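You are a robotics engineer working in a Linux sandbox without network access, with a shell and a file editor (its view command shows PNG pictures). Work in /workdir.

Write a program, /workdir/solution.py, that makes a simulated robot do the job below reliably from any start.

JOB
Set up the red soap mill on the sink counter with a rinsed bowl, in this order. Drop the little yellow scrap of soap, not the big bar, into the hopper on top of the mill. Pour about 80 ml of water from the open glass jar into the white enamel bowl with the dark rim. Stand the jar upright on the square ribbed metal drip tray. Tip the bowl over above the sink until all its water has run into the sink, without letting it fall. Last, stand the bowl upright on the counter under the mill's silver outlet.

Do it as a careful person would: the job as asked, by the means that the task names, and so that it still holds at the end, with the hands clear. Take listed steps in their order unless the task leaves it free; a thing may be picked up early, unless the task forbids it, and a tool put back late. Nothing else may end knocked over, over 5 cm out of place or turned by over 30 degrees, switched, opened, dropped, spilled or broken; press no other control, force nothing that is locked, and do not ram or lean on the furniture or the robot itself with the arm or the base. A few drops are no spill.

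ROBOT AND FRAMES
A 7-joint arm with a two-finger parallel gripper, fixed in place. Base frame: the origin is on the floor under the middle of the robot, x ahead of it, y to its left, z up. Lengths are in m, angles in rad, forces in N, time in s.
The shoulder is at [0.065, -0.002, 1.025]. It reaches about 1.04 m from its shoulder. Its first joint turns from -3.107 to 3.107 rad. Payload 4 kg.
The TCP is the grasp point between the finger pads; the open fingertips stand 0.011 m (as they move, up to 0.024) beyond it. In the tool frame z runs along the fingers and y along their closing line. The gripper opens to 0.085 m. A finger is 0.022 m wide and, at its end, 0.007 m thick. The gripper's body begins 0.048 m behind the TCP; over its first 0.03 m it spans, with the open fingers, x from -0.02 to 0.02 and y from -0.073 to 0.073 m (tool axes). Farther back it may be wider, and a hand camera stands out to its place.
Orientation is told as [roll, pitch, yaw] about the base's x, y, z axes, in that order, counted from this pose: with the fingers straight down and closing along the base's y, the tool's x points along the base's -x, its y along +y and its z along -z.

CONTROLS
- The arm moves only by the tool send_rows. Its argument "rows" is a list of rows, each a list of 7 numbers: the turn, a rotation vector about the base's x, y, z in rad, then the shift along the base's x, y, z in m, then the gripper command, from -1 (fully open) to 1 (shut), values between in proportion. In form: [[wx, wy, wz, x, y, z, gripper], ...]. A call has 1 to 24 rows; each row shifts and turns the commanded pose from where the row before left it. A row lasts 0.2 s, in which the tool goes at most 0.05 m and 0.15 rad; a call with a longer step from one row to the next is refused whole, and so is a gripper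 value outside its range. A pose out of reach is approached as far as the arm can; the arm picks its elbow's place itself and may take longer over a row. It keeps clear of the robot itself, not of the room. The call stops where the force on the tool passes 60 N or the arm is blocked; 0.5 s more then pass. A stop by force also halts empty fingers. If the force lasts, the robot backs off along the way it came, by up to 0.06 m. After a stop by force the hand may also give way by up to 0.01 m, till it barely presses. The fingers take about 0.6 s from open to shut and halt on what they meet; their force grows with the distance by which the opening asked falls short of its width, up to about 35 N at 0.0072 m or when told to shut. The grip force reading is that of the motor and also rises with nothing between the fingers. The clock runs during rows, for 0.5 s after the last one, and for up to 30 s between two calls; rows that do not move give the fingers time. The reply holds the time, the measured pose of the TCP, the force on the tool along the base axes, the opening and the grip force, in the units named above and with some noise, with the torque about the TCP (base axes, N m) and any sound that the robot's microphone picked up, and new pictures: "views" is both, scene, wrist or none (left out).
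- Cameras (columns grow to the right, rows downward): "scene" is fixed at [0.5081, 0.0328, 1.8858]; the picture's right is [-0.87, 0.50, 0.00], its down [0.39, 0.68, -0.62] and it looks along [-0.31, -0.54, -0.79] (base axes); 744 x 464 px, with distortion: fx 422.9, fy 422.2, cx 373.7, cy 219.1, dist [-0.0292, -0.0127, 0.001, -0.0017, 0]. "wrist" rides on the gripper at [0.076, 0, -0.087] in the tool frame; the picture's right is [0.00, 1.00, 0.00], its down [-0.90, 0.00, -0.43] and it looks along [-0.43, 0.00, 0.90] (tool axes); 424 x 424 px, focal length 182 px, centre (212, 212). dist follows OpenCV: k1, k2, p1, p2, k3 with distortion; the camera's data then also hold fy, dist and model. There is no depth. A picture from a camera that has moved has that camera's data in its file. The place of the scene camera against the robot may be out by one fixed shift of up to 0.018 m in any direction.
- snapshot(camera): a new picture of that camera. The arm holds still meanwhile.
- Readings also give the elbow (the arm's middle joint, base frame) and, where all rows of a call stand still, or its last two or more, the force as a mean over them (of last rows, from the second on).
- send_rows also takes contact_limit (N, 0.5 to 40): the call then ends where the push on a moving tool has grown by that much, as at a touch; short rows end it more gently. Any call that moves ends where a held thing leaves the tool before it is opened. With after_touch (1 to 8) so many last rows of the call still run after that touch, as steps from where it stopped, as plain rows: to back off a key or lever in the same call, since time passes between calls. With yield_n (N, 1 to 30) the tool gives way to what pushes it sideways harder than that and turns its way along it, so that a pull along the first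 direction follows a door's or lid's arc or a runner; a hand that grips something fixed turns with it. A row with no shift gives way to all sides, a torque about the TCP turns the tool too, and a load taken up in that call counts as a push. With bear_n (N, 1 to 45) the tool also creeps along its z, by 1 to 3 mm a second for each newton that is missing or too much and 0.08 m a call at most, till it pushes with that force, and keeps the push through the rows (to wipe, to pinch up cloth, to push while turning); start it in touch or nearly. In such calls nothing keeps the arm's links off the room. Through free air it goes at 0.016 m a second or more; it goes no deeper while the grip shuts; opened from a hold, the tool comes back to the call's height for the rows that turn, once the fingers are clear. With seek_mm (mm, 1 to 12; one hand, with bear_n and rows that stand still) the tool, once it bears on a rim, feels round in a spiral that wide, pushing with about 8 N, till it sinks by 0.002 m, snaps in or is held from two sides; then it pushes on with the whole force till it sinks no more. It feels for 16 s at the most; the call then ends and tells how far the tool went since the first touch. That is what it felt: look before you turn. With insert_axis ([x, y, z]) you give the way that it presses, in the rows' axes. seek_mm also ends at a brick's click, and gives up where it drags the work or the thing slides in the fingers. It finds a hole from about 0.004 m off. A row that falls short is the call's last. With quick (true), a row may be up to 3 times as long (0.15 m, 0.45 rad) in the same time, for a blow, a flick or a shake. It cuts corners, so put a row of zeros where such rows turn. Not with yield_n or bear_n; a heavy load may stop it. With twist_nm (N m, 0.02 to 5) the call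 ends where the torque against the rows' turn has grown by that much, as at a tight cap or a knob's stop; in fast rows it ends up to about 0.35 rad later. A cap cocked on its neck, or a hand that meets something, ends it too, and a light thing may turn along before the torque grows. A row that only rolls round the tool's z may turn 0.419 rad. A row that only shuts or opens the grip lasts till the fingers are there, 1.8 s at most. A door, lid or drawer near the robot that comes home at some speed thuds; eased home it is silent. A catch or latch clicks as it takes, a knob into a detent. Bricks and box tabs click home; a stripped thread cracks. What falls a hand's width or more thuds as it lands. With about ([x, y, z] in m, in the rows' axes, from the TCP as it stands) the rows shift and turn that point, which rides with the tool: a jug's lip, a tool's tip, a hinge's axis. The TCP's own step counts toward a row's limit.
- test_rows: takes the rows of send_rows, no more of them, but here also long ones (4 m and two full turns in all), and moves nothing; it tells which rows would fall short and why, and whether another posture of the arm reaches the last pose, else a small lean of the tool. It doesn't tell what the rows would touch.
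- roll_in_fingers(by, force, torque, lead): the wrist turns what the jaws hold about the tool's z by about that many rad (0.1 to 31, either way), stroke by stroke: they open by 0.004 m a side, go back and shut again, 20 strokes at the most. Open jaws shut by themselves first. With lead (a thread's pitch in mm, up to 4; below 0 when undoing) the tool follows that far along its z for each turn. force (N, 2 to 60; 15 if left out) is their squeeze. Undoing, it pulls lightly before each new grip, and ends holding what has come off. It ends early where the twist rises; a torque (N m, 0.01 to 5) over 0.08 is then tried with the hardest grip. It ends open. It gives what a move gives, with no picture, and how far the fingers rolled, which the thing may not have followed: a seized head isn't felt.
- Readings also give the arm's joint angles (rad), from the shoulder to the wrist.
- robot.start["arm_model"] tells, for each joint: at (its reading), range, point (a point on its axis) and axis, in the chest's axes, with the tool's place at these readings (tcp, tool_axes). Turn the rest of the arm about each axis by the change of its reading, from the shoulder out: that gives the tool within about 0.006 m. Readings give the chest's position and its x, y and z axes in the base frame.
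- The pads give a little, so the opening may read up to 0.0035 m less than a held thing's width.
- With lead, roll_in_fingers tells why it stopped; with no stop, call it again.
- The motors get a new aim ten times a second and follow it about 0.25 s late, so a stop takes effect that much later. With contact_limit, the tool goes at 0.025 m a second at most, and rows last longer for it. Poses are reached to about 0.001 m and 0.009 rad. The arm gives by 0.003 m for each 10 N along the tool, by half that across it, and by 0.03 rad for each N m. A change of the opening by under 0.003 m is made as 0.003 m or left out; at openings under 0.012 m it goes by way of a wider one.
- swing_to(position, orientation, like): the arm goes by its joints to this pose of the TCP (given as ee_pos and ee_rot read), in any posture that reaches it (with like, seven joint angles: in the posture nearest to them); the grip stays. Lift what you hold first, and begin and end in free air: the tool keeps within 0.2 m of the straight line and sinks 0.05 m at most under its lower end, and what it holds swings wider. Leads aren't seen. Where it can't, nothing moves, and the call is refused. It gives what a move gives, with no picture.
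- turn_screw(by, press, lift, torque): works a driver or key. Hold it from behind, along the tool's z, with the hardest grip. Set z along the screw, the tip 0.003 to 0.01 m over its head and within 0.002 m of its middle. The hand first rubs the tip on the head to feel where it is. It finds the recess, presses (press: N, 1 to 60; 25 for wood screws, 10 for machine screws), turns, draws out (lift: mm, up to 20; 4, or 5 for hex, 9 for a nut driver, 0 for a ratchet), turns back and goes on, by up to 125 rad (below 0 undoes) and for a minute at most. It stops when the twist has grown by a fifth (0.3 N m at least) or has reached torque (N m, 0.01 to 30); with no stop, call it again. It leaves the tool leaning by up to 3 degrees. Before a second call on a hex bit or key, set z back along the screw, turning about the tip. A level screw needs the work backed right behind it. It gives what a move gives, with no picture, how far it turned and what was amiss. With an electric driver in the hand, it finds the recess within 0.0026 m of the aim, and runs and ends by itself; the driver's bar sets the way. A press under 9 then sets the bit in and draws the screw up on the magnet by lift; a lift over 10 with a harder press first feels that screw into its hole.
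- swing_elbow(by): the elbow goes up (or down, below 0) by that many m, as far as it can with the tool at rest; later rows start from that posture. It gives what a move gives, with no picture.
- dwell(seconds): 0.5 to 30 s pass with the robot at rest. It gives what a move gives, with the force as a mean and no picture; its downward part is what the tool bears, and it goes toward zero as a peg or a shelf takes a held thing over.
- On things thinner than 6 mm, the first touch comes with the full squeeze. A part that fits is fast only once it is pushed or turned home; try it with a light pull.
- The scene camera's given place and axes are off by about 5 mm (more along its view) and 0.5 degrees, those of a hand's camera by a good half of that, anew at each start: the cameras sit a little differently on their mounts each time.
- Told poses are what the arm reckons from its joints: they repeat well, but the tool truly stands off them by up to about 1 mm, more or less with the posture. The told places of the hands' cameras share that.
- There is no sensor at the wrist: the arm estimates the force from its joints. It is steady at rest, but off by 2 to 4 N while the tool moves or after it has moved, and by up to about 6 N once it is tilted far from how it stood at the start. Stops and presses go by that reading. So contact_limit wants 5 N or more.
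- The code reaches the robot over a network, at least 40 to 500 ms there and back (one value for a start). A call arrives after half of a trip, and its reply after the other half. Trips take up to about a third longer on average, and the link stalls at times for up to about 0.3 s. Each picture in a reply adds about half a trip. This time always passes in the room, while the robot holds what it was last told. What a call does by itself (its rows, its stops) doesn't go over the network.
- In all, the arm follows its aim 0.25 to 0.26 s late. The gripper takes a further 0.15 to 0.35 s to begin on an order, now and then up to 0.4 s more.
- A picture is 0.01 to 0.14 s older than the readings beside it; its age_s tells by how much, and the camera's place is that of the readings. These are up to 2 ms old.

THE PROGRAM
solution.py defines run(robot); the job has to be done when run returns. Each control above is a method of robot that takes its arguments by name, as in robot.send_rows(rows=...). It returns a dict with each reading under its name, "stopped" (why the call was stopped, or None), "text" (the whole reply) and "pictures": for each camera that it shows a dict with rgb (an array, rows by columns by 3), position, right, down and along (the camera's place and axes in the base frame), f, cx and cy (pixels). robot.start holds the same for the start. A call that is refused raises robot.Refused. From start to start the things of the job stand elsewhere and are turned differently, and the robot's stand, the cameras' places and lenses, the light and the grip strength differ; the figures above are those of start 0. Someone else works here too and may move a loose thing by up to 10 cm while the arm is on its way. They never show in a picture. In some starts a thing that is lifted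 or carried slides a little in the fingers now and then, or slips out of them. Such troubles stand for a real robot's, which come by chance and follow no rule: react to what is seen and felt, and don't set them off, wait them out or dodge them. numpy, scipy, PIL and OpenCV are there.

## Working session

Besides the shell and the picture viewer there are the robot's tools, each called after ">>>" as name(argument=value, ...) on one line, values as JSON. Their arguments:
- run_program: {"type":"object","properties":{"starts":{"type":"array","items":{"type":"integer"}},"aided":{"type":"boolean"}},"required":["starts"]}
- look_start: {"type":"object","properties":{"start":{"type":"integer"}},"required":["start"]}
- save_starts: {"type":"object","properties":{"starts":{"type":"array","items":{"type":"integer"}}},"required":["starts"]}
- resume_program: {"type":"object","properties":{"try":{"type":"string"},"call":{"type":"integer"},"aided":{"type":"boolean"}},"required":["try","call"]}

Start 0 reads:
t: 0.0
ee_pos: [0.3718, -0.0431, 1.1301]
ee_rot: [0.0, -0.003, 0.002]
force: [0.0, 0.0, 0.0]
ft_torque: [0.0, 0.0, 0.0]
width: 0.0852
grasp_force: 0.1
joint angles: [1.187, 0.461, 1.99, 1.62, -0.426, 1.705, -2.356]
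elbow: [0.145, 0.1729, 1.399]
chest position: [-0.0001, 0.0, 1.0248]
chest axes: [[1.0, 0.0, 0.0], [0.0, 1.0, 0.0], [0.0, 0.0, 1.0]]
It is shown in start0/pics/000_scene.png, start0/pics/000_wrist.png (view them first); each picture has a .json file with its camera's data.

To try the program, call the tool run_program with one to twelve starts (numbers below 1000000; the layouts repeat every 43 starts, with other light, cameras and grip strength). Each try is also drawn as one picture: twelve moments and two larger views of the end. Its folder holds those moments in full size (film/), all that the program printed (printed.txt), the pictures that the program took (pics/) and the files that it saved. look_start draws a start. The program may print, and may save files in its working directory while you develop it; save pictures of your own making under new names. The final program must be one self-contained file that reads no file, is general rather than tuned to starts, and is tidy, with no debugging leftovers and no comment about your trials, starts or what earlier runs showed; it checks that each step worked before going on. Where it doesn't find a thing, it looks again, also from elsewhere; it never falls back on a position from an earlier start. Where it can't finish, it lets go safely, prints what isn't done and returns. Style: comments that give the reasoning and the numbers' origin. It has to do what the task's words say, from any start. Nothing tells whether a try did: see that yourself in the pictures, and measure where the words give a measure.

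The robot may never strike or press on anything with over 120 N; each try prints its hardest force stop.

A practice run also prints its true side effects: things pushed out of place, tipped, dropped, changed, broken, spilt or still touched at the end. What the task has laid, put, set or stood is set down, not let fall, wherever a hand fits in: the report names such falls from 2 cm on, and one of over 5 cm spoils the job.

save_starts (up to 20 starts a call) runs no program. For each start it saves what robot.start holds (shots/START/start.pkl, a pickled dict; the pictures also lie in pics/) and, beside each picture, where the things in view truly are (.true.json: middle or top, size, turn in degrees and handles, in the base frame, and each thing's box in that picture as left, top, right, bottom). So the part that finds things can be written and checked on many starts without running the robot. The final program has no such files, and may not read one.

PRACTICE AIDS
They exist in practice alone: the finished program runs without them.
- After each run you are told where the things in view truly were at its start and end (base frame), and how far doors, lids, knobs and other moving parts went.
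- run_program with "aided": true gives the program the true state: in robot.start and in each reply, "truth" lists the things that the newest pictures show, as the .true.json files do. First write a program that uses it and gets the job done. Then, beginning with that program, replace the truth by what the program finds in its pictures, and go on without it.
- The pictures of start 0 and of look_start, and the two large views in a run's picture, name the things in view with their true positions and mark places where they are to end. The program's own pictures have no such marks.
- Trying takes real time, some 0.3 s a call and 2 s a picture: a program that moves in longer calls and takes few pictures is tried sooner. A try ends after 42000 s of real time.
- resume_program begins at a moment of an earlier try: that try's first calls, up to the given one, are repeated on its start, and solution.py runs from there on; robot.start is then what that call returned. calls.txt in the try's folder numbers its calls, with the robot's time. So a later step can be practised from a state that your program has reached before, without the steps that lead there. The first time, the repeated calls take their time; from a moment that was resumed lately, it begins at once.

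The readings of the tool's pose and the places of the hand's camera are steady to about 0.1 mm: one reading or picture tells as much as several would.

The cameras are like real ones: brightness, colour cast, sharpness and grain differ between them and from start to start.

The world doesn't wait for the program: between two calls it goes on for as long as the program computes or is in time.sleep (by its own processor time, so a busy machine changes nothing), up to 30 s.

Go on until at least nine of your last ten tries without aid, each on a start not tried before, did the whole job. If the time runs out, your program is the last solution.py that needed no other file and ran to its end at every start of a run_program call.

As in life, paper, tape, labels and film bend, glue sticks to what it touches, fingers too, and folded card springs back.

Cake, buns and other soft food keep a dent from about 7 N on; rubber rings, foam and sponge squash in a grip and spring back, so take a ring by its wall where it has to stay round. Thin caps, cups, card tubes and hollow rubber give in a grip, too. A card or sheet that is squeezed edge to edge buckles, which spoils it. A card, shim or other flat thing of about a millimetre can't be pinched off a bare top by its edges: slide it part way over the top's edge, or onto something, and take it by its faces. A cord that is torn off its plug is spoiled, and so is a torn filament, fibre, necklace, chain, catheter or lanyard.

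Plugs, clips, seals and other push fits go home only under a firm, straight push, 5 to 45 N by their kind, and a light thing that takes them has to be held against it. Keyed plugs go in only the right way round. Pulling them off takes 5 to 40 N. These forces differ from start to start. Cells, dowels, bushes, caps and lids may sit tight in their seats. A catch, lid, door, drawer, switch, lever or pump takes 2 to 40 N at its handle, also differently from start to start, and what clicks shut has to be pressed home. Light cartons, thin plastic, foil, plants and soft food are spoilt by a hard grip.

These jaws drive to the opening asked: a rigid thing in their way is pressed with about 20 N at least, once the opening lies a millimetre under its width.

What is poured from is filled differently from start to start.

```bash
cd /workdir; ls -laR . | head -50; cat start0/pics/*.json; nproc; free -g; python3 -c "import sys, numpy, scipy, cv2, PIL; print(sys.version, numpy.__version__, scipy.__version__, cv2.__version__, PIL.__version__)"
```

```text
.:
total 16
drwxr-xr-x  4 agent agent 4096 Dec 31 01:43 .
drwxr-xr-x 22 root  root  4096 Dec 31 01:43 ..
drwxr-xr-x  2 agent agent 4096 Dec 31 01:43 pics
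drwxr-xr-x  3 agent agent 4096 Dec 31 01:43 start0

./pics:
total 8
drwxr-xr-x 2 agent agent 4096 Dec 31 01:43 .
drwxr-xr-x 4 agent agent 4096 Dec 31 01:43 ..

./start0:
total 12
drwxr-xr-x 3 agent agent 4096 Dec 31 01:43 .
drwxr-xr-x 4 agent agent 4096 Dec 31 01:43 ..
drwxr-xr-x 2 agent agent 4096 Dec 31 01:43 pics

./start0/pics:
total 784
drwxr-xr-x 2 agent agent   4096 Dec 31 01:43 .
drwxr-xr-x 3 agent agent   4096 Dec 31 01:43 ..
-rw-r--r-- 1 agent agent    276 Jan  1  1970 000_scene.json
-rw-r--r-- 1 agent agent 535707 Jan  1  1970 000_scene.png
-rw-r--r-- 1 agent agent    196 Jan  1  1970 000_wrist.json
-rw-r--r-- 1 agent agent 246643 Jan  1  1970 000_wrist.png
{"position": [0.5081, 0.0328, 1.8858], "right": [-0.8676, 0.4972, 0.0], "down": [0.3915, 0.6831, -0.6166], "along": [-0.3066, -0.535, -0.7873], "f": 422.9, "cx": 373.7, "cy": 219.1, "fy": 422.2, "dist": [-0.0292, -0.0127, 0.001, -0.0017, 0], "model": "radial", "age_s": 0.044}{"position": [0.2955, -0.0432, 1.2167], "right": [-0.0032, 1.0, -0.0002], "down": [0.9004, 0.003, 0.4351], "along": [0.4351, 0.0012, -0.9004], "f": 181.7, "cx": 212.0, "cy": 212.0, "age_s": 0.055}2
               total        used        free      shared  buff/cache   available
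Mem:               3           0           3           0           0           3
Swap:              0           0           0
3.13.15 (main, Aug  5 2026, 12:25:43) [GCC 15.3.0] 2.3.5 1.16.1 4.12.0 12.3.0
```

View /workdir/start0/pics/000_scene.png

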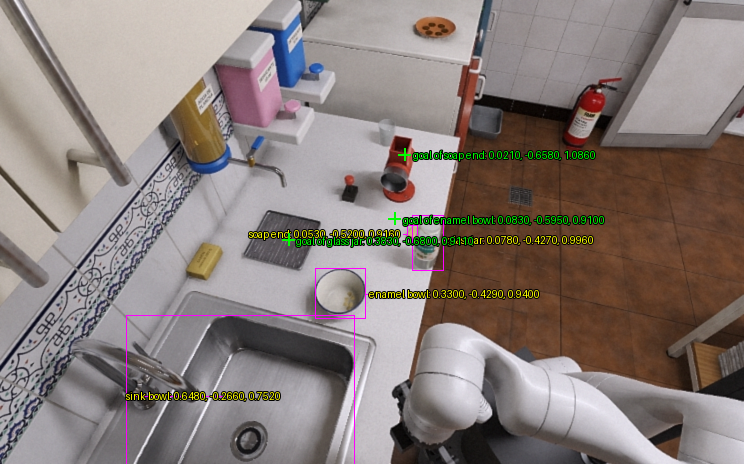

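View /workdir/start0/pics/000_wrist.png

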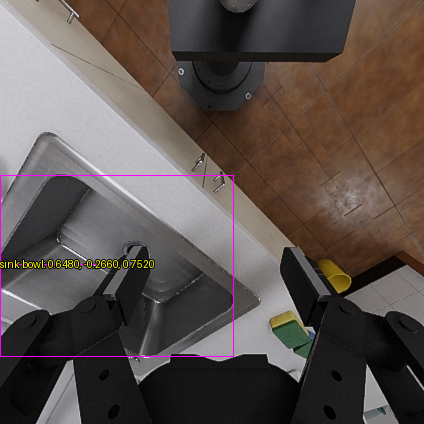

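>>> save_starts(starts=[0,1,2,3,4,5,6,7,8,9,10,11,12,13,14,15,16,17,18,19])

```text
shots/0: start.pkl, pics/000_scene.true.json, pics/000_wrist.true.json
shots/1: start.pkl, pics/000_scene.true.json, pics/000_wrist.true.json
shots/2: start.pkl, pics/000_scene.true.json, pics/000_wrist.true.json
shots/3: start.pkl, pics/000_scene.true.json, pics/000_wrist.true.json
shots/4: start.pkl, pics/000_scene.true.json, pics/000_wrist.true.json
shots/5: start.pkl, pics/000_scene.true.json, pics/000_wrist.true.json
shots/6: start.pkl, pics/000_scene.true.json, pics/000_wrist.true.json
shots/7: start.pkl, pics/000_scene.true.json, pics/000_wrist.true.json
shots/8: start.pkl, pics/000_scene.true.json, pics/000_wrist.true.json
shots/9: start.pkl, pics/000_scene.true.json, pics/000_wrist.true.json
shots/10: start.pkl, pics/000_scene.true.json, pics/000_wrist.true.json
shots/11: start.pkl, pics/000_scene.true.json, pics/000_wrist.true.json
shots/12: start.pkl, pics/000_scene.true.json, pics/000_wrist.true.json
shots/13: start.pkl, pics/000_scene.true.json, pics/000_wrist.true.json
shots/14: start.pkl, pics/000_scene.true.json, pics/000_wrist.true.json
shots/15: start.pkl, pics/000_scene.true.json, pics/000_wrist.true.json
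shots/16: start.pkl, pics/000_scene.true.json, pics/000_wrist.true.json
shots/17: start.pkl, pics/000_scene.true.json, pics/000_wrist.true.json
shots/18: start.pkl, pics/000_scene.true.json, pics/000_wrist.true.json
shots/19: start.pkl, pics/000_scene.true.json, pics/000_wrist.true.json
```

```bash
cd /workdir; ls -R shots/0; cat shots/0/pics/*.true.json; python3 -c "
import pickle
d=pickle.load(open('shots/0/start.pkl','rb'))
for k,v in d.items():
    if k=='pictures':
        for c,p in v.items():
            print(c,{kk:(vv.shape if hasattr(vv,'shape') else vv) for kk,vv in p.items()})
    else: print(k,':',v)
"
```

```text
shots/0:
pics
start.pkl

shots/0/pics:
000_scene.json
000_scene.png
000_scene.true.json
000_wrist.json
000_wrist.png
000_wrist.true.json
{"time_s": 0.0, "things": [{"name": "soap end", "centre": [0.053, -0.52, 0.916], "size": [0.04, 0.026, 0.012], "yaw": -152.0, "tilt": 0, "foot_top_z": [0.91, 0.922], "box": [407, 225, 417, 239]}, {"name": "soap mill hopper", "top": [0.021, -0.658, 1.086], "size": [0.058, 0.044], "yaw": -135.0}, {"name": "glass jar", "centre": [0.078, -0.427, 0.996], "size": [0.064, 0.064, 0.173], "yaw": 126.0, "tilt": 0, "foot_top_z": [0.91, 1.083], "box": [412, 215, 443, 270]}, {"name": "enamel bowl", "centre": [0.33, -0.429, 0.94], "size": [0.12, 0.12, 0.061], "yaw": -37.0, "tilt": 0, "foot_top_z": [0.91, 0.971], "box": [315, 268, 365, 318]}, {"name": "drip tray", "top": [0.383, -0.68, 0.911], "size": [0.15, 0.15], "yaw": 135.0}, {"name": "sink bowl", "centre": [0.648, -0.266, 0.752], "size": [0.468, 0.381, 0.316], "yaw": -135.0, "tilt": 0, "foot_top_z": [0.594, 0.91], "box": [126, 315, 354, 479]}, {"name": "mill catch spot", "top": [0.083, -0.595, 0.91], "size": [0.124, 0.124], "yaw": 135.0}]}{"time_s": 0.0, "things": [{"name":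 "soap end", "centre": [0.053, -0.52, 0.916], "size": [0.04, 0.026, 0.012], "yaw": -152.0, "tilt": 0, "foot_top_z": [0.91, 0.922]}, {"name": "soap mill hopper", "top": [0.021, -0.658, 1.086], "size": [0.058, 0.044], "yaw": -135.0}, {"name": "glass jar", "centre": [0.078, -0.427, 0.996], "size": [0.064, 0.064, 0.173], "yaw": 126.0, "tilt": 0, "foot_top_z": [0.91, 1.083]}, {"name": "enamel bowl", "centre": [0.33, -0.429, 0.94], "size": [0.12, 0.12, 0.061], "yaw": -37.0, "tilt": 0, "foot_top_z": [0.91, 0.971]}, {"name": "drip tray", "top": [0.383, -0.68, 0.911], "size": [0.15, 0.15], "yaw": 135.0}, {"name": "sink bowl", "centre": [0.648, -0.266, 0.752], "size": [0.468, 0.381, 0.316], "yaw": -135.0, "tilt": 0, "foot_top_z": [0.594, 0.91], "box": [0, 175, 233, 356]}, {"name": "mill catch spot", "top": [0.083, -0.595, 0.91], "size": [0.124, 0.124], "yaw": 135.0}]}stopped : None
text : t: 0.0
ee_pos: [0.3718, -0.0431, 1.1301]
ee_rot: [0.0, -0.003, 0.002]
force: [0.0, 0.0, 0.0]
ft_torque: [0.0, 0.0, 0.0]
width: 0.0852
grasp_force: 0.1
joint angles: [1.187, 0.461, 1.99, 1.62, -0.426, 1.705, -2.356]
elbow: [0.145, 0.1729, 1.399]
chest position: [-0.0001, 0.0, 1.0248]
chest axes: [[1.0, 0.0, 0.0], [0.0, 1.0, 0.0], [0.0, 0.0, 1.0]]
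t : 0.0
ee_pos : [0.3718, -0.0431, 1.1301]
ee_rot : [0.0, -0.003, 0.002]
force : [0.0, 0.0, 0.0]
ft_torque : [0.0, 0.0, 0.0]
width : 0.0852
grasp_force : 0.1
joint angles : [1.187, 0.461, 1.99, 1.62, -0.426, 1.705, -2.356]
elbow : [0.145, 0.1729, 1.399]
chest position : [-0.0001, 0.0, 1.0248]
chest axes : [[1.0, 0.0, 0.0], [0.0, 1.0, 0.0], [0.0, 0.0, 1.0]]
scene {'position': (3,), 'right': (3,), 'down': (3,), 'along': (3,), 'f': 422.9, 'cx': 373.7, 'cy': 219.1, 'fy': 422.2, 'dist': (5,), 'model': 'radial', 'age_s': 0.044, 'rgb': (464, 744, 3)}
wrist {'position': (3,), 'right': (3,), 'down': (3,), 'along': (3,), 'f': 181.7, 'cx': 212.0, 'cy': 212.0, 'age_s': 0.055, 'rgb': (424, 424, 3)}
arm_model : {'at': [1.1863, 0.46024, 1.98933, 1.61897, -0.42499, 1.70536, -2.35567], 'range': [[-3.05433, 3.05433], [-2.19911, 2.19911], [-3.05433, 3.05433], [0.03491, 2.53073], [-3.05433, 3.05433], [-2.04204, 2.04204], [-3.05433, 3.05433]], 'point': [[0.06, 0.0, -0.1284], [0.065, -0.002, 0.0], [0.1059, 0.0822, 0.1885], [0.1453, 0.1727, 0.3744], [0.2959, 0.0308, 0.4004], [0.3704, -0.0431, 0.4149], [0.3712, -0.043, 0.2475]], 'axis': [[0.0, 0.0, 1.0], [-0.927, 0.375, 0.0], [-0.1666, -0.4117, -0.896], [0.6837, 0.6065, -0.4058], [-0.7016, 0.6993, -0.1371], [0.7056, 0.7086, 0.0029], [-0.0042, 0.0001, 1.0]], 'slides': [False, False, False, False, False, False, False], 'tcp': [0.3718, -0.043, 0.1054], 'tool_axes': [[-1.0, -0.0026, -0.0042], [-0.0026, 1.0, -0.0001], [0.0042, -0.0001, -1.0]]}
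```

>>> save_starts(starts=[20,21,22,23,24,25,26,27,28,29,30,31,32,33,34,35,36,37,38,39])

```text
shots/20: start.pkl, pics/000_scene.true.json, pics/000_wrist.true.json
shots/21: start.pkl, pics/000_scene.true.json, pics/000_wrist.true.json
shots/22: start.pkl, pics/000_scene.true.json, pics/000_wrist.true.json
shots/23: start.pkl, pics/000_scene.true.json, pics/000_wrist.true.json
shots/24: start.pkl, pics/000_scene.true.json, pics/000_wrist.true.json
shots/25: start.pkl, pics/000_scene.true.json, pics/000_wrist.true.json
shots/26: start.pkl, pics/000_scene.true.json, pics/000_wrist.true.json
shots/27: start.pkl, pics/000_scene.true.json, pics/000_wrist.true.json
shots/28: start.pkl, pics/000_scene.true.json, pics/000_wrist.true.json
shots/29: start.pkl, pics/000_scene.true.json, pics/000_wrist.true.json
shots/30: start.pkl, pics/000_scene.true.json, pics/000_wrist.true.json
shots/31: start.pkl, pics/000_scene.true.json, pics/000_wrist.true.json
shots/32: start.pkl, pics/000_scene.true.json, pics/000_wrist.true.json
shots/33: start.pkl, pics/000_scene.true.json, pics/000_wrist.true.json
shots/34: start.pkl, pics/000_scene.true.json, pics/000_wrist.true.json
shots/35: start.pkl, pics/000_scene.true.json, pics/000_wrist.true.json
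shots/36: start.pkl, pics/000_scene.true.json, pics/000_wrist.true.json
shots/37: start.pkl, pics/000_scene.true.json, pics/000_wrist.true.json
shots/38: start.pkl, pics/000_scene.true.json, pics/000_wrist.true.json
shots/39: start.pkl, pics/000_scene.true.json, pics/000_wrist.true.json
```

```bash
cd /workdir; cat > show_truth.py <<'E'
import json,pickle,sys,glob,numpy as np
for s in sorted(int(x.split('/')[1]) for x in glob.glob('shots/*')):
    d=pickle.load(open(f'shots/{s}/start.pkl','rb'))
    t=json.load(open(f'shots/{s}/pics/000_scene.true.json'))['things']
    print(s,'ee',d['ee_pos'],d['ee_rot'],'chest',d['chest position'],'cam',np.round(d['pictures']['scene']['position'],2),np.round(d['pictures']['scene']['along'],2),d['pictures']['scene']['f'],d['pictures']['scene']['rgb'].shape,d['pictures']['wrist']['f'],d['pictures']['wrist']['rgb'].shape)
    for x in t: print('    ',x['name'],x.get('centre',x.get('top')),x['size'],x['yaw'])
E
python3 show_truth.py | head -170
```

```text
0 ee [0.3718, -0.0431, 1.1301] [0.0, -0.003, 0.002] chest [-0.0001, 0.0, 1.0248] cam [0.51 0.03 1.89] [-0.31 -0.54 -0.79] 422.9 (464, 744, 3) 181.7 (424, 424, 3)
     soap end [0.053, -0.52, 0.916] [0.04, 0.026, 0.012] -152.0
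     soap mill hopper [0.021, -0.658, 1.086] [0.058, 0.044] -135.0
     glass jar [0.078, -0.427, 0.996] [0.064, 0.064, 0.173] 126.0
     enamel bowl [0.33, -0.429, 0.94] [0.12, 0.12, 0.061] -37.0
     drip tray [0.383, -0.68, 0.911] [0.15, 0.15] 135.0
     sink bowl [0.648, -0.266, 0.752] [0.468, 0.381, 0.316] -135.0
     mill catch spot [0.083, -0.595, 0.91] [0.124, 0.124] 135.0
1 ee [0.4944, 0.0571, 1.1293] [0.0, 0.0, 0.0] chest [-0.0001, 0.0001, 1.0249] cam [ 0.06 -0.56  1.77] [ 0.49  0.38 -0.78] 626.8 (464, 744, 3) 181.7 (424, 424, 3)
     soap end [0.429, -0.427, 0.916] [0.04, 0.026, 0.012] 17.0
     soap mill hopper [0.53, -0.45, 1.086] [0.058, 0.044] -90.0
     glass jar [0.546, -0.29, 0.996] [0.064, 0.064, 0.173] 133.0
     enamel bowl [0.534, -0.092, 0.94] [0.12, 0.12, 0.061] 1.0
     drip tray [0.76, -0.255, 0.911] [0.15, 0.15] -180.0
     sink bowl [0.696, 0.27, 0.752] [0.468, 0.381, 0.316] -90.0
     mill catch spot [0.53, -0.362, 0.91] [0.124, 0.124] -180.0Traceback (most recent call last):
  File "/workdir/show_truth.py", line 6, in <module>
    for x in t: print('    ',x['name'],x.get('centre',x.get('top')),x['size'],x['yaw'])
                                                                    ~^^^^^^^^
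KeyError: 'size'
```

```bash
cd /workdir; sed -i "s/x\['size'\],x\['yaw'\])/x.get('size'),x.get('yaw'), {k:v for k,v in x.items() if k not in ('name','centre','top','size','yaw','box','tilt','foot_top_z')} or '')/" show_truth.py; python3 show_truth.py | head -130; cat shots/2/pics/000_scene.true.json
```

```text
0 ee [0.3718, -0.0431, 1.1301] [0.0, -0.003, 0.002] chest [-0.0001, 0.0, 1.0248] cam [0.51 0.03 1.89] [-0.31 -0.54 -0.79] 422.9 (464, 744, 3) 181.7 (424, 424, 3)
     soap end [0.053, -0.52, 0.916] [0.04, 0.026, 0.012] -152.0 
     soap mill hopper [0.021, -0.658, 1.086] [0.058, 0.044] -135.0 
     glass jar [0.078, -0.427, 0.996] [0.064, 0.064, 0.173] 126.0 
     enamel bowl [0.33, -0.429, 0.94] [0.12, 0.12, 0.061] -37.0 
     drip tray [0.383, -0.68, 0.911] [0.15, 0.15] 135.0 
     sink bowl [0.648, -0.266, 0.752] [0.468, 0.381, 0.316] -135.0 
     mill catch spot [0.083, -0.595, 0.91] [0.124, 0.124] 135.0 
1 ee [0.4944, 0.0571, 1.1293] [0.0, 0.0, 0.0] chest [-0.0001, 0.0001, 1.0249] cam [ 0.06 -0.56  1.77] [ 0.49  0.38 -0.78] 626.8 (464, 744, 3) 181.7 (424, 424, 3)
     soap end [0.429, -0.427, 0.916] [0.04, 0.026, 0.012] 17.0 
     soap mill hopper [0.53, -0.45, 1.086] [0.058, 0.044] -90.0 
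     glass jar [0.546, -0.29, 0.996] [0.064, 0.064, 0.173] 133.0 
     enamel bowl [0.534, -0.092, 0.94] [0.12, 0.12, 0.061] 1.0 
     drip tray [0.76, -0.255, 0.911] [0.15, 0.15] -180.0 
     sink bowl [0.696, 0.27, 0.752] [0.468, 0.381, 0.316] -90.0 
     mill catch spot [0.53, -0.362, 0.91] [0.124, 0.124] -180.0 
     tap spout [0.852, 0.27, 1.182] None None {'handles': [[0.74, 0.27, 1.146]], 'moves': 'turns', 'axis': [0.0, 0.0, 1.0], 'pivot': [0.93, 0.27, 1.002], 'now': 0.0, 'shut_open': [0.0, 60.0]}
2 ee [0.486, -0.1098, 1.1283] [0.002, 0.002, -0.002] chest [0.0002, 0.0001, 1.0249] cam [ 0.64 -0.34  1.88] [-0.12  0.51 -0.85] 534.7 (464, 744, 3) 181.7 (424, 424, 3)
     soap end [0.667, -0.098, 0.916] [0.04, 0.026, 0.012] -158.0 
     soap mill hopper [0.693, -0.014, 1.086] [0.058, 0.044] -45.0 
     glass jar [0.586, -0.016, 0.996] [0.064, 0.064, 0.173] -135.0 
     enamel bowl [0.576, 0.192, 0.94] [0.12, 0.12, 0.061] 56.0 
     drip tray [0.668, 0.337, 0.911] [0.15, 0.15] -135.0 
     sink bowl [0.302, 0.613, 0.752] [0.468, 0.381, 0.316] -45.0 
     mill catch spot [0.631, 0.048, 0.91] [0.124, 0.124] -135.0 
     soap mill crank [0.705, -0.026, 1.045] None None {'handles': [[0.767, -0.088, 0.98]], 'moves': 'turns', 'axis': [-0.71, 0.71, 0.0], 'pivot': [0.728, -0.049, 1.055], 'now': -0.0, 'shut_open': [0.0, 360.0]}
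     soap mill pusher [0.771, 0.106, 0.951] [0.052, 0.038, 0.082] -45.0 {'handles': [[0.771, 0.106, 0.981]]}
     dosing cup [0.88, -0.13, 0.948] [0.058, 0.058, 0.075] -45.0 
3 ee [0.4873, -0.107, 0.9834] [0.0, 0.0, 0.003] chest [-0.0001, 0.0001, 1.0248] cam [-0.2  -0.77  1.91] [ 0.38  0.27 -0.88] 555.4 (464, 744, 3) 181.7 (424, 424, 3)
     soap end [0.088, -0.557, 0.916] [0.04, 0.026, 0.012] 42.0 
     soap mill hopper [-0.014, -0.764, 1.086] [0.058, 0.044] -135.0 
     glass jar [0.044, -0.668, 0.996] [0.064, 0.064, 0.173] 40.0 
     enamel bowl [0.309, -0.514, 0.94] [0.12, 0.12, 0.061] 134.0 
     drip tray [0.291, -0.73, 0.911] [0.15, 0.15] 135.0 
     sink bowl [0.613, -0.372, 0.752] [0.468, 0.381, 0.316] -135.0 
     sponge [0.727, 0.049, 0.926] None None {'corners': [[0.709, -0.002, 0.913], [0.781, 0.051, 0.913], [0.746, 0.099, 0.913], [0.674, 0.046, 0.939]], 'top_z': 0.942}
     sponge [0.8, 0.121, 0.926] None None {'corners': [[0.749, 0.102, 0.939], [0.798, 0.067, 0.913], [0.851, 0.14, 0.913], [0.802, 0.175, 0.913]], 'top_z': 0.942}
4 ee [0.3736, -0.0133, 1.1291] [0.0, 0.0, -0.002] chest [-0.0001, -0.0001, 1.0248] cam [-0.39  0.89  1.84] [ 0.71 -0.47 -0.53] 631.2 (464, 744, 3) 181.7 (424, 424, 3)
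     soap end [0.531, 0.165, 0.916] [0.04, 0.026, 0.012] -16.0 
     soap mill hopper [0.728, 0.092, 1.086] [0.058, 0.044] -45.0 
     glass jar [0.683, 0.216, 0.996] [0.064, 0.064, 0.173] -124.0 
     enamel bowl [0.52, 0.347, 0.94] [0.12, 0.12, 0.061] -60.0 
     drip tray [0.748, 0.397, 0.911] [0.15, 0.15] -135.0 
     sink bowl [0.337, 0.719, 0.752] [0.468, 0.381, 0.316] -45.0 
     mill catch spot [0.666, 0.154, 0.91] [0.124, 0.124] -135.0 
5 ee [0.4976, -0.0446, 0.9835] [0.0, -0.002, 0.002] chest [-0.0, -0.0, 1.0247] cam [-0.39 -0.67  1.68] [ 0.68  0.23 -0.69] 578.8 (464, 744, 3) 181.7 (424, 424, 3)
     soap end [0.234, -0.531, 0.916] [0.04, 0.026, 0.012] 159.0 
     soap mill hopper [0.057, -0.693, 1.086] [0.058, 0.044] -135.0 
     glass jar [0.088, -0.581, 0.996] [0.064, 0.064, 0.173] -71.0 
     enamel bowl [0.311, -0.375, 0.94] [0.12, 0.12, 0.061] -43.0 
     drip tray [0.349, -0.646, 0.911] [0.15, 0.15] 135.0 
     sink bowl [0.683, -0.302, 0.752] [0.468, 0.381, 0.316] -135.0 
     mill catch spot [0.119, -0.631, 0.91] [0.124, 0.124] 135.0 
     sponge [0.798, 0.119, 0.926] None None {'corners': [[0.779, 0.069, 0.913], [0.852, 0.121, 0.913], [0.817, 0.17, 0.913], [0.744, 0.117, 0.939]], 'top_z': 0.942}
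     sponge [0.871, 0.192, 0.926] None None {'corners': [[0.82, 0.173, 0.939], [0.869, 0.138, 0.913], [0.921, 0.21, 0.913], [0.873, 0.246, 0.913]], 'top_z': 0.942}
6 ee [0.488, -0.1042, 1.1297] [0.0, -0.001, 0.002] chest [0.0002, 0.0001, 1.0248] cam [ 0.75 -0.2   1.88] [-0.28  0.4  -0.87] 554.6 (464, 744, 3) 181.7 (424, 424, 3)
     soap end [0.518, 0.168, 0.916] [0.04, 0.026, 0.012] 47.0 
     soap mill hopper [0.658, -0.049, 1.086] [0.058, 0.044] -45.0 
     glass jar [0.676, 0.04, 0.996] [0.064, 0.064, 0.173] -44.0 
     enamel bowl [0.393, 0.081, 0.94] [0.12, 0.12, 0.061] -158.0 
     drip tray [0.677, 0.256, 0.911] [0.15, 0.15] -135.0 
     sink bowl [0.266, 0.577, 0.752] [0.468, 0.381, 0.316] -45.0 
     mill catch spot [0.595, 0.013, 0.91] [0.124, 0.124] -135.0 
     soap mill crank [0.67, -0.061, 1.045] None None {'handles': [[0.732, -0.124, 0.98]], 'moves': 'turns', 'axis': [-0.71, 0.71, 0.0], 'pivot': [0.693, -0.085, 1.055], 'now': -0.0, 'shut_open': [0.0, 360.0]}
     soap mill pusher [0.735, 0.071, 0.951] [0.052, 0.038, 0.082] -45.0 {'handles': [[0.735, 0.071, 0.981]]}
     top wash counter drawer [0.732, 0.013, 0.787] None None {'handles': [[0.559, -0.16, 0.805]], 'moves': 'slides', 'axis': [-0.71, -0.71, 0.0], 'now': 0.0, 'shut_open': [0.0, 0.475]}
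7 ee [0.4891, 0.0873, 1.1295] [0.0, 0.0, 0.0] chest [0.0001, 0.0001, 1.0248] cam [ 0.59 -1.2   2.13] [-0.02  0.77 -0.64] 631.2 (464, 744, 3) 181.7 (424, 424, 3)
     soap end [0.811, -0.138, 0.916] [0.04, 0.026, 0.012] -75.0 
     soap mill hopper [0.764, -0.014, 1.086] [0.058, 0.044] -45.0 
     glass jar [0.62, 0.043, 0.996] [0.064, 0.064, 0.173] 168.0 
     enamel bowl [0.539, 0.144, 0.94] [0.12, 0.12, 0.061] -145.0 
     drip tray [0.804, 0.271, 0.911] [0.15, 0.15] -135.0 
     sink bowl [0.372, 0.613, 0.752] [0.468, 0.381, 0.316] -45.0 
     mill catch spot [0.701, 0.048, 0.91] [0.124, 0.124] -135.0 
     soap mill crank [0.776, -0.026, 1.045] None None {'handles': [[0.838, -0.088, 0.98]], 'moves': 'turns', 'axis': [-0.71, 0.71, 0.0], 'pivot': [0.799, -0.049, 1.055], 'now': -0.0, 'shut_open': [0.0, 360.0]}
     soap mill pusher [0.841, 0.106, 0.951] [0.052, 0.038, 0.082] -45.0 {'handles': [[0.841, 0.106, 0.981]]}
     ribbed drip tray [0.804, 0.271, 0.916] [0.17, 0.17, 0.012] -135.0 
     iron water filter tap [0.828, 0.346, 1.229] None None {'handles': [[0.838, 0.336, 1.23]], 'moves': 'turns', 'axis': [0.0, 0.0, 1.0], 'pivot': [0.806, 0.368, 1.21], 'now': 0.0, 'shut_open': [0.0, 90.0]}
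8 ee [0.3719, -0.0371, 1.1294] [0.0, 0.0, 0.0] chest [0.0001, 0.0001, 1.0247] cam [0.77 0.1  1.66] [-0.54 -0.61 -0.57] 439.1 (464, 744, 3) 181.7 (424, 424, 3)
     soap end [0.028, -0.588, 0.916] [0.04, 0.026, 0.012] -177.0 
     soap mill hopper [0.057, -0.693, 1.086] [0.058, 0.044] -135.0 
     glass jar [0.204, -0.38, 0.996] [0.064, 0.064, 0.173] 175.0 
     enamel bowl [0.327, -0.477, 0.94] [0.12, 0.12, 0.061] 89.0 
     drip tray [0.415, -0.712, 0.911] [0.15, 0.15] 135.0 
     sink bowl [0.683, -0.302, 0.752] [0.468, 0.381, 0.316] -135.0 
     mill catch spot [0.119, -0.631, 0.91] [0.124, 0.124] 135.0 
9 ee [0.3711, 0.0348, 1.1296] [0.002, 0.0, 0.0] chest [0.0001, -0.0001, 1.0248] cam [-0.03 -0.39  1.81] [ 0.61  0.18 -0.77] 631.2 (464, 744, 3) 181.7 (424, 424, 3)
     soap end [0.601, -0.172, 0.916] [0.04, 0.026, 0.012] -22.0 
     soap mill hopper [0.53, -0.45, 1.086] [0.058, 0.044] -90.0 
     glass jar [0.418, -0.458, 0.996] [0.064, 0.064, 0.173] -137.0 
     enamel bowl [0.461, -0.173, 0.94] [0.12, 0.12, 0.061] -50.0 
     drip tray [0.726, -0.21, 0.911] [0.15, 0.15] -180.0 
     sink bowl [0.696, 0.27, 0.752] [0.468, 0.381, 0.316] -90.0 
     mill catch spot [0.53, -0.362, 0.91] [0.124, 0.124] -180.0 
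10 ee [0.4863, 0.0988, 1.1291] [0.0, 0.0, 0.0] chest [0.0001, 0.0, 1.0248] cam [ 0.21 -0.58  1.62] [ 0.38  0.76 -0.53] 549.7 (464, 744, 3) 181.7 (424, 424, 3)
     soap end [0.697, -0.167, 0.916] [0.04, 0.026, 0.012] -153.0 
     soap mill hopper [0.728, -0.049, 1.086] [0.058, 0.044] -45.0 
     glass jar [0.641, 0.059, 0.996] [0.064, 0.064, 0.173] -108.0 
     enamel bowl [0.489, 0.25, 0.94] [0.12, 0.12, 0.061] -69.0 
     drip tray [0.763, 0.241, 0.911] [0.15, 0.15] -135.0 
     sink bowl [0.337, 0.577, 0.752] [0.468, 0.381, 0.316] -45.0 
     mill catch spot [0.666, 0.013, 0.91] [0.124, 0.124] -135.0 
     soap mill crank [0.74, -0.061, 1.045] None None {'handles': [[0.803, -0.124, 0.98]], 'moves': 'turns', 'axis': [-0.71, 0.71, 0.0], 'pivot': [0.764, -0.085, 1.055], 'now': -0.0, 'shut_open': [0.0, 360.0]}
     soap mill pusher [0.806, 0.071, 0.951] [0.052, 0.038, 0.082] -45.0 {'handles': [[0.806, 0.071, 0.981]]}
     ribbed drip tray [0.763, 0.241, 0.916] [0.17, 0.17, 0.012] -135.0 
     iron water filter tap [0.793, 0.311, 1.229] None None {'handles': [[0.803, 0.3, 1.23]], 'moves': 'turns', 'axis': [0.0, 0.0, 1.0], 'pivot': [0.771, 0.332, 1.21], 'now': 0.0, 'shut_open': [0.0, 90.0]}
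11 ee [0.4936, -0.0761, 0.9836] [0.0, -0.002, 0.0] chest [0.0001, 0.0002, 1.0248] cam [-0.41 -0.42  1.76] [ 0.67 -0.11 -0.73] 631.2 (464, 744, 3) 181.7 (424, 424, 3)
     soap end [0.106, -0.512, 0.916] [0.04, 0.026, 0.012] 130.0 
     soap mill hopper [0.021, -0.728, 1.086] [0.058, 0.044] -135.0 
     glass jar [0.187, -0.687, 0.996] [0.064, 0.064, 0.173] 99.0 
     enamel bowl [0.303, -0.515, 0.94] [0.12, 0.12, 0.061] 110.0 
     drip tray [0.371, -0.704, 0.911] [0.15, 0.15] 135.0 
     sink bowl [0.648, -0.337, 0.752] [0.468, 0.381, 0.316] -135.0 
     mill catch spot [0.083, -0.666, 0.91] [0.124, 0.124] 135.0 
     sponge [0.763, 0.084, 0.926] None None {'corners': [[0.744, 0.033, 0.913], [0.817, 0.086, 0.913], [0.781, 0.134, 0.913], [0.709, 0.082, 0.939]], 'top_z': 0.942}
     sponge [0.835, 0.156, 0.926] None None {'corners': [[0.785, 0.138, 0.939], [0.833, 0.103, 0.913], [0.886, 0.175, 0.913], [0.838, 0.21, 0.913]], 'top_z': 0.942}
     kettle switch [0.931, -0.064, 0.948] None None {'handles': [[0.926, -0.063, 0.952]], 'moves': 'turns', 'axis': [-0.26, -0.97, 0.0], 'pivot': [0.968, -0.075, 0.948], 'now': 0.0, 'shut_open': [0.0, 14.0]}
12 ee [0.4893, -0.0958, 0.9829] [0.0, 0.0, 0.002] chest [0.0001, -0.0, 1.0248] cam [-0.44 -0.6   1.67] [ 0.72  0.09 -0.69] 609.1 (464, 744, 3) 181.7 (424, 424, 3)
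     soap end [0.065, -0.638, 0.916] [0.04, 0.026, 0.012] 13.0 
     soap mill hopper [0.021, -0.728, 1.086] [0.058, 0.044] -135.0 
     glass jar [0.165, -0.593, 0.996] [0.064, 0.064, 0.173] 42.0 
     enamel bowl [0.226, -0.477, 0.94] [0.12, 0.12, 0.061] -118.0 
     drip tray [0.335, -0.74, 0.911] [0.15, 0.15] 135.0 
     sink bowl [0.648, -0.337, 0.752] [0.468, 0.381, 0.316] -135.0 
     mill catch spot [0.083, -0.666, 0.91] [0.124, 0.124] 135.0 
     sponge [0.763, 0.084, 0.926] None None {'corners': [[0.744, 0.033, 0.913], [0.817, 0.086, 0.913], [0.781, 0.134, 0.913], [0.709, 0.082, 0.939]], 'top_z': 0.942}
     sponge [0.835, 0.156, 0.926] None None {'corners': [[0.785, 0.138, 0.939], [0.833, 0.103, 0.913], [0.886, 0.175, 0.913], [0.838, 0.21, 0.913]], 'top_z': 0.942}
     kettle switch [0.931, -0.064, 0.948] None None {'handles': [[0.926, -0.063, 0.952]], 'moves': 'turns', 'axis': [-0.26, -0.97, 0.0], 'pivot': [0.968, -0.075, 0.948], 'now': 0.0, 'shut_open': [0.0, 14.0]}
13 ee [0.3708, -0.0452, 1.1295] [0.0, -0.002, 0.0] chest [-0.0, 0.0, 1.0249] cam [-0.59 -0.28  2.05] [ 0.63 -0.11 -0.77] 631.2 (464, 744, 3) 181.7 (424, 424, 3)
     soap end [0.139, -0.536, 0.916] [0.04, 0.026, 0.012] -85.0 
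{"time_s": 0.0, "things": [{"name": "soap end", "centre": [0.667, -0.098, 0.916], "size": [0.04, 0.026, 0.012], "yaw": -158.0, "tilt": 0, "foot_top_z": [0.91, 0.922], "box": [405, 384, 430, 402]}, {"name": "soap mill hopper", "top": [0.693, -0.014, 1.086], "size": [0.058, 0.044], "yaw": -45.0}, {"name": "glass jar", "centre": [0.586, -0.016, 0.996], "size": [0.064, 0.064, 0.173], "yaw": -135.0, "tilt": 0, "foot_top_z": [0.91, 1.083], "box": [365, 290, 404, 357]}, {"name": "enamel bowl", "centre": [0.576, 0.192, 0.94], "size": [0.12, 0.12, 0.061], "yaw": 56.0, "tilt": 0, "foot_top_z": [0.91, 0.971], "box": [371, 203, 434, 263]}, {"name": "drip tray", "top": [0.668, 0.337, 0.911], "size": [0.15, 0.15], "yaw": -135.0}, {"name": "sink bowl", "centre": [0.302, 0.613, 0.752], "size": [0.468, 0.381, 0.316], "yaw": -45.0, "tilt": 0, "foot_top_z": [0.594, 0.91], "box": [232, 14, 434, 169]}, {"name": "mill catch spot", "top": [0.631, 0.048, 0.91], "size": [0.124, 0.124], "yaw": -135.0}, {"name": "soap mill crank", "centre": [0.705, -0.026, 1.045], "handles": [[0.767, -0.088, 0.98]], "moves": "turns", "axis": [-0.71, 0.71, 0.0], "pivot": [0.728, -0.049, 1.055], "now": -0.0, "shut_open": [0.0, 360.0], "box": [436, 298, 496, 410]}, {"name": "soap mill pusher", "centre": [0.771, 0.106, 0.951], "size": [0.052, 0.038, 0.082], "yaw": -45.0, "tilt": 0, "foot_top_z": [0.91, 0.992], "handles": [[0.771, 0.106, 0.981]], "box": [475, 279, 508, 317]}, {"name": "dosing cup", "centre": [0.88, -0.13, 0.948], "size": [0.058, 0.058, 0.075], "yaw": -45.0, "tilt": 0, "foot_top_z": [0.91, 0.985], "box": [521, 414, 567, 457]}]}Traceback (most recent call last):
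  File "/workdir/show_truth.py", line 5, in <module>
    print(s,'ee',d['ee_pos'],d['ee_rot'],'chest',d['chest position'],'cam',np.round(d['pictures']['scene']['position'],2),np.round(d['pictures']['scene']['along'],2),d['pictures']['scene']['f'],d['pictures']['scene']['rgb'].shape,d['pictures']['wrist']['f'],d['pictures']['wrist']['rgb'].shape)
    ~~~~~^^^^^^^^^^^^^^^^^^^^^^^^^^^^^^^^^^^^^^^^^^^^^^^^^^^^^^^^^^^^^^^^^^^^^^^^^^^^^^^^^^^^^^^^^^^^^^^^^^^^^^^^^^^^^^^^^^^^^^^^^^^^^^^^^^^^^^^^^^^^^^^^^^^^^^^^^^^^^^^^^^^^^^^^^^^^^^^^^^^^^^^^^^^^^^^^^^^^^^^^^^^^^^^^^^^^^^^^^^^^^^^^^^^^^^^^^^^^^^^^^^^^^^^^^^^^^^^^^^^^^^^^^^^^^^^^^^^^^^^^^^^^^
BrokenPipeError: [Errno 32] Broken pipe
```

>>> save_starts(starts=[40,41,42,43,44,45,46,47,48,49,50,51,52,53,54,55,56,57,58,59])

```text
shots/40: start.pkl, pics/000_scene.true.json, pics/000_wrist.true.json
shots/41: start.pkl, pics/000_scene.true.json, pics/000_wrist.true.json
shots/42: start.pkl, pics/000_scene.true.json, pics/000_wrist.true.json
shots/43: start.pkl, pics/000_scene.true.json, pics/000_wrist.true.json
shots/44: start.pkl, pics/000_scene.true.json, pics/000_wrist.true.json
shots/45: start.pkl, pics/000_scene.true.json, pics/000_wrist.true.json
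shots/46: start.pkl, pics/000_scene.true.json, pics/000_wrist.true.json
shots/47: start.pkl, pics/000_scene.true.json, pics/000_wrist.true.json
shots/48: start.pkl, pics/000_scene.true.json, pics/000_wrist.true.json
shots/49: start.pkl, pics/000_scene.true.json, pics/000_wrist.true.json
shots/50: start.pkl, pics/000_scene.true.json, pics/000_wrist.true.json
shots/51: start.pkl, pics/000_scene.true.json, pics/000_wrist.true.json
shots/52: start.pkl, pics/000_scene.true.json, pics/000_wrist.true.json
shots/53: start.pkl, pics/000_scene.true.json, pics/000_wrist.true.json
shots/54: start.pkl, pics/000_scene.true.json, pics/000_wrist.true.json
shots/55: start.pkl, pics/000_scene.true.json, pics/000_wrist.true.json
shots/56: start.pkl, pics/000_scene.true.json, pics/000_wrist.true.json
shots/57: start.pkl, pics/000_scene.true.json, pics/000_wrist.true.json
shots/58: start.pkl, pics/000_scene.true.json, pics/000_wrist.true.json
shots/59: start.pkl, pics/000_scene.true.json, pics/000_wrist.true.json
```

```bash
cd /workdir; mkdir -p v; cat > mont.py <<'E'
import sys,cv2,numpy as np
def mont(files,out,cols=2,scale=1.0,labels=None):
    ims=[]
    for i,f in enumerate(files):
        im=cv2.imread(f) if isinstance(f,str) else f.copy()
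        if scale!=1: im=cv2.resize(im,None,fx=scale,fy=scale,interpolation=cv2.INTER_AREA if scale<1 else cv2.INTER_CUBIC)
        l=labels[i] if labels else (f if isinstance(f,str) else '')
        cv2.putText(im,str(l)[-40:],(3,14),cv2.FONT_HERSHEY_SIMPLEX,0.45,(0,255,255),1)
        ims.append(im)
    h=max(i.shape[0] for i in ims); w=max(i.shape[1] for i in ims)
    rows=(len(ims)+cols-1)//cols
    M=np.zeros((rows*h,cols*w,3),np.uint8)
    for k,im in enumerate(ims):
        M[k//cols*h:k//cols*h+im.shape[0],k%cols*w:k%cols*w+im.shape[1]]=im
    cv2.imwrite(out,M)
if __name__=='__main__':
    mont(sys.argv[4:],sys.argv[1],int(sys.argv[2]),float(sys.argv[3]))
E
python3 mont.py v/a.png 2 1 shots/{1,2,3,4,5,6}/pics/000_scene.png; python3 mont.py v/b.png 2 1 shots/{7,8,9,10,11,12}/pics/000_scene.png
```

```text
(no output)
```

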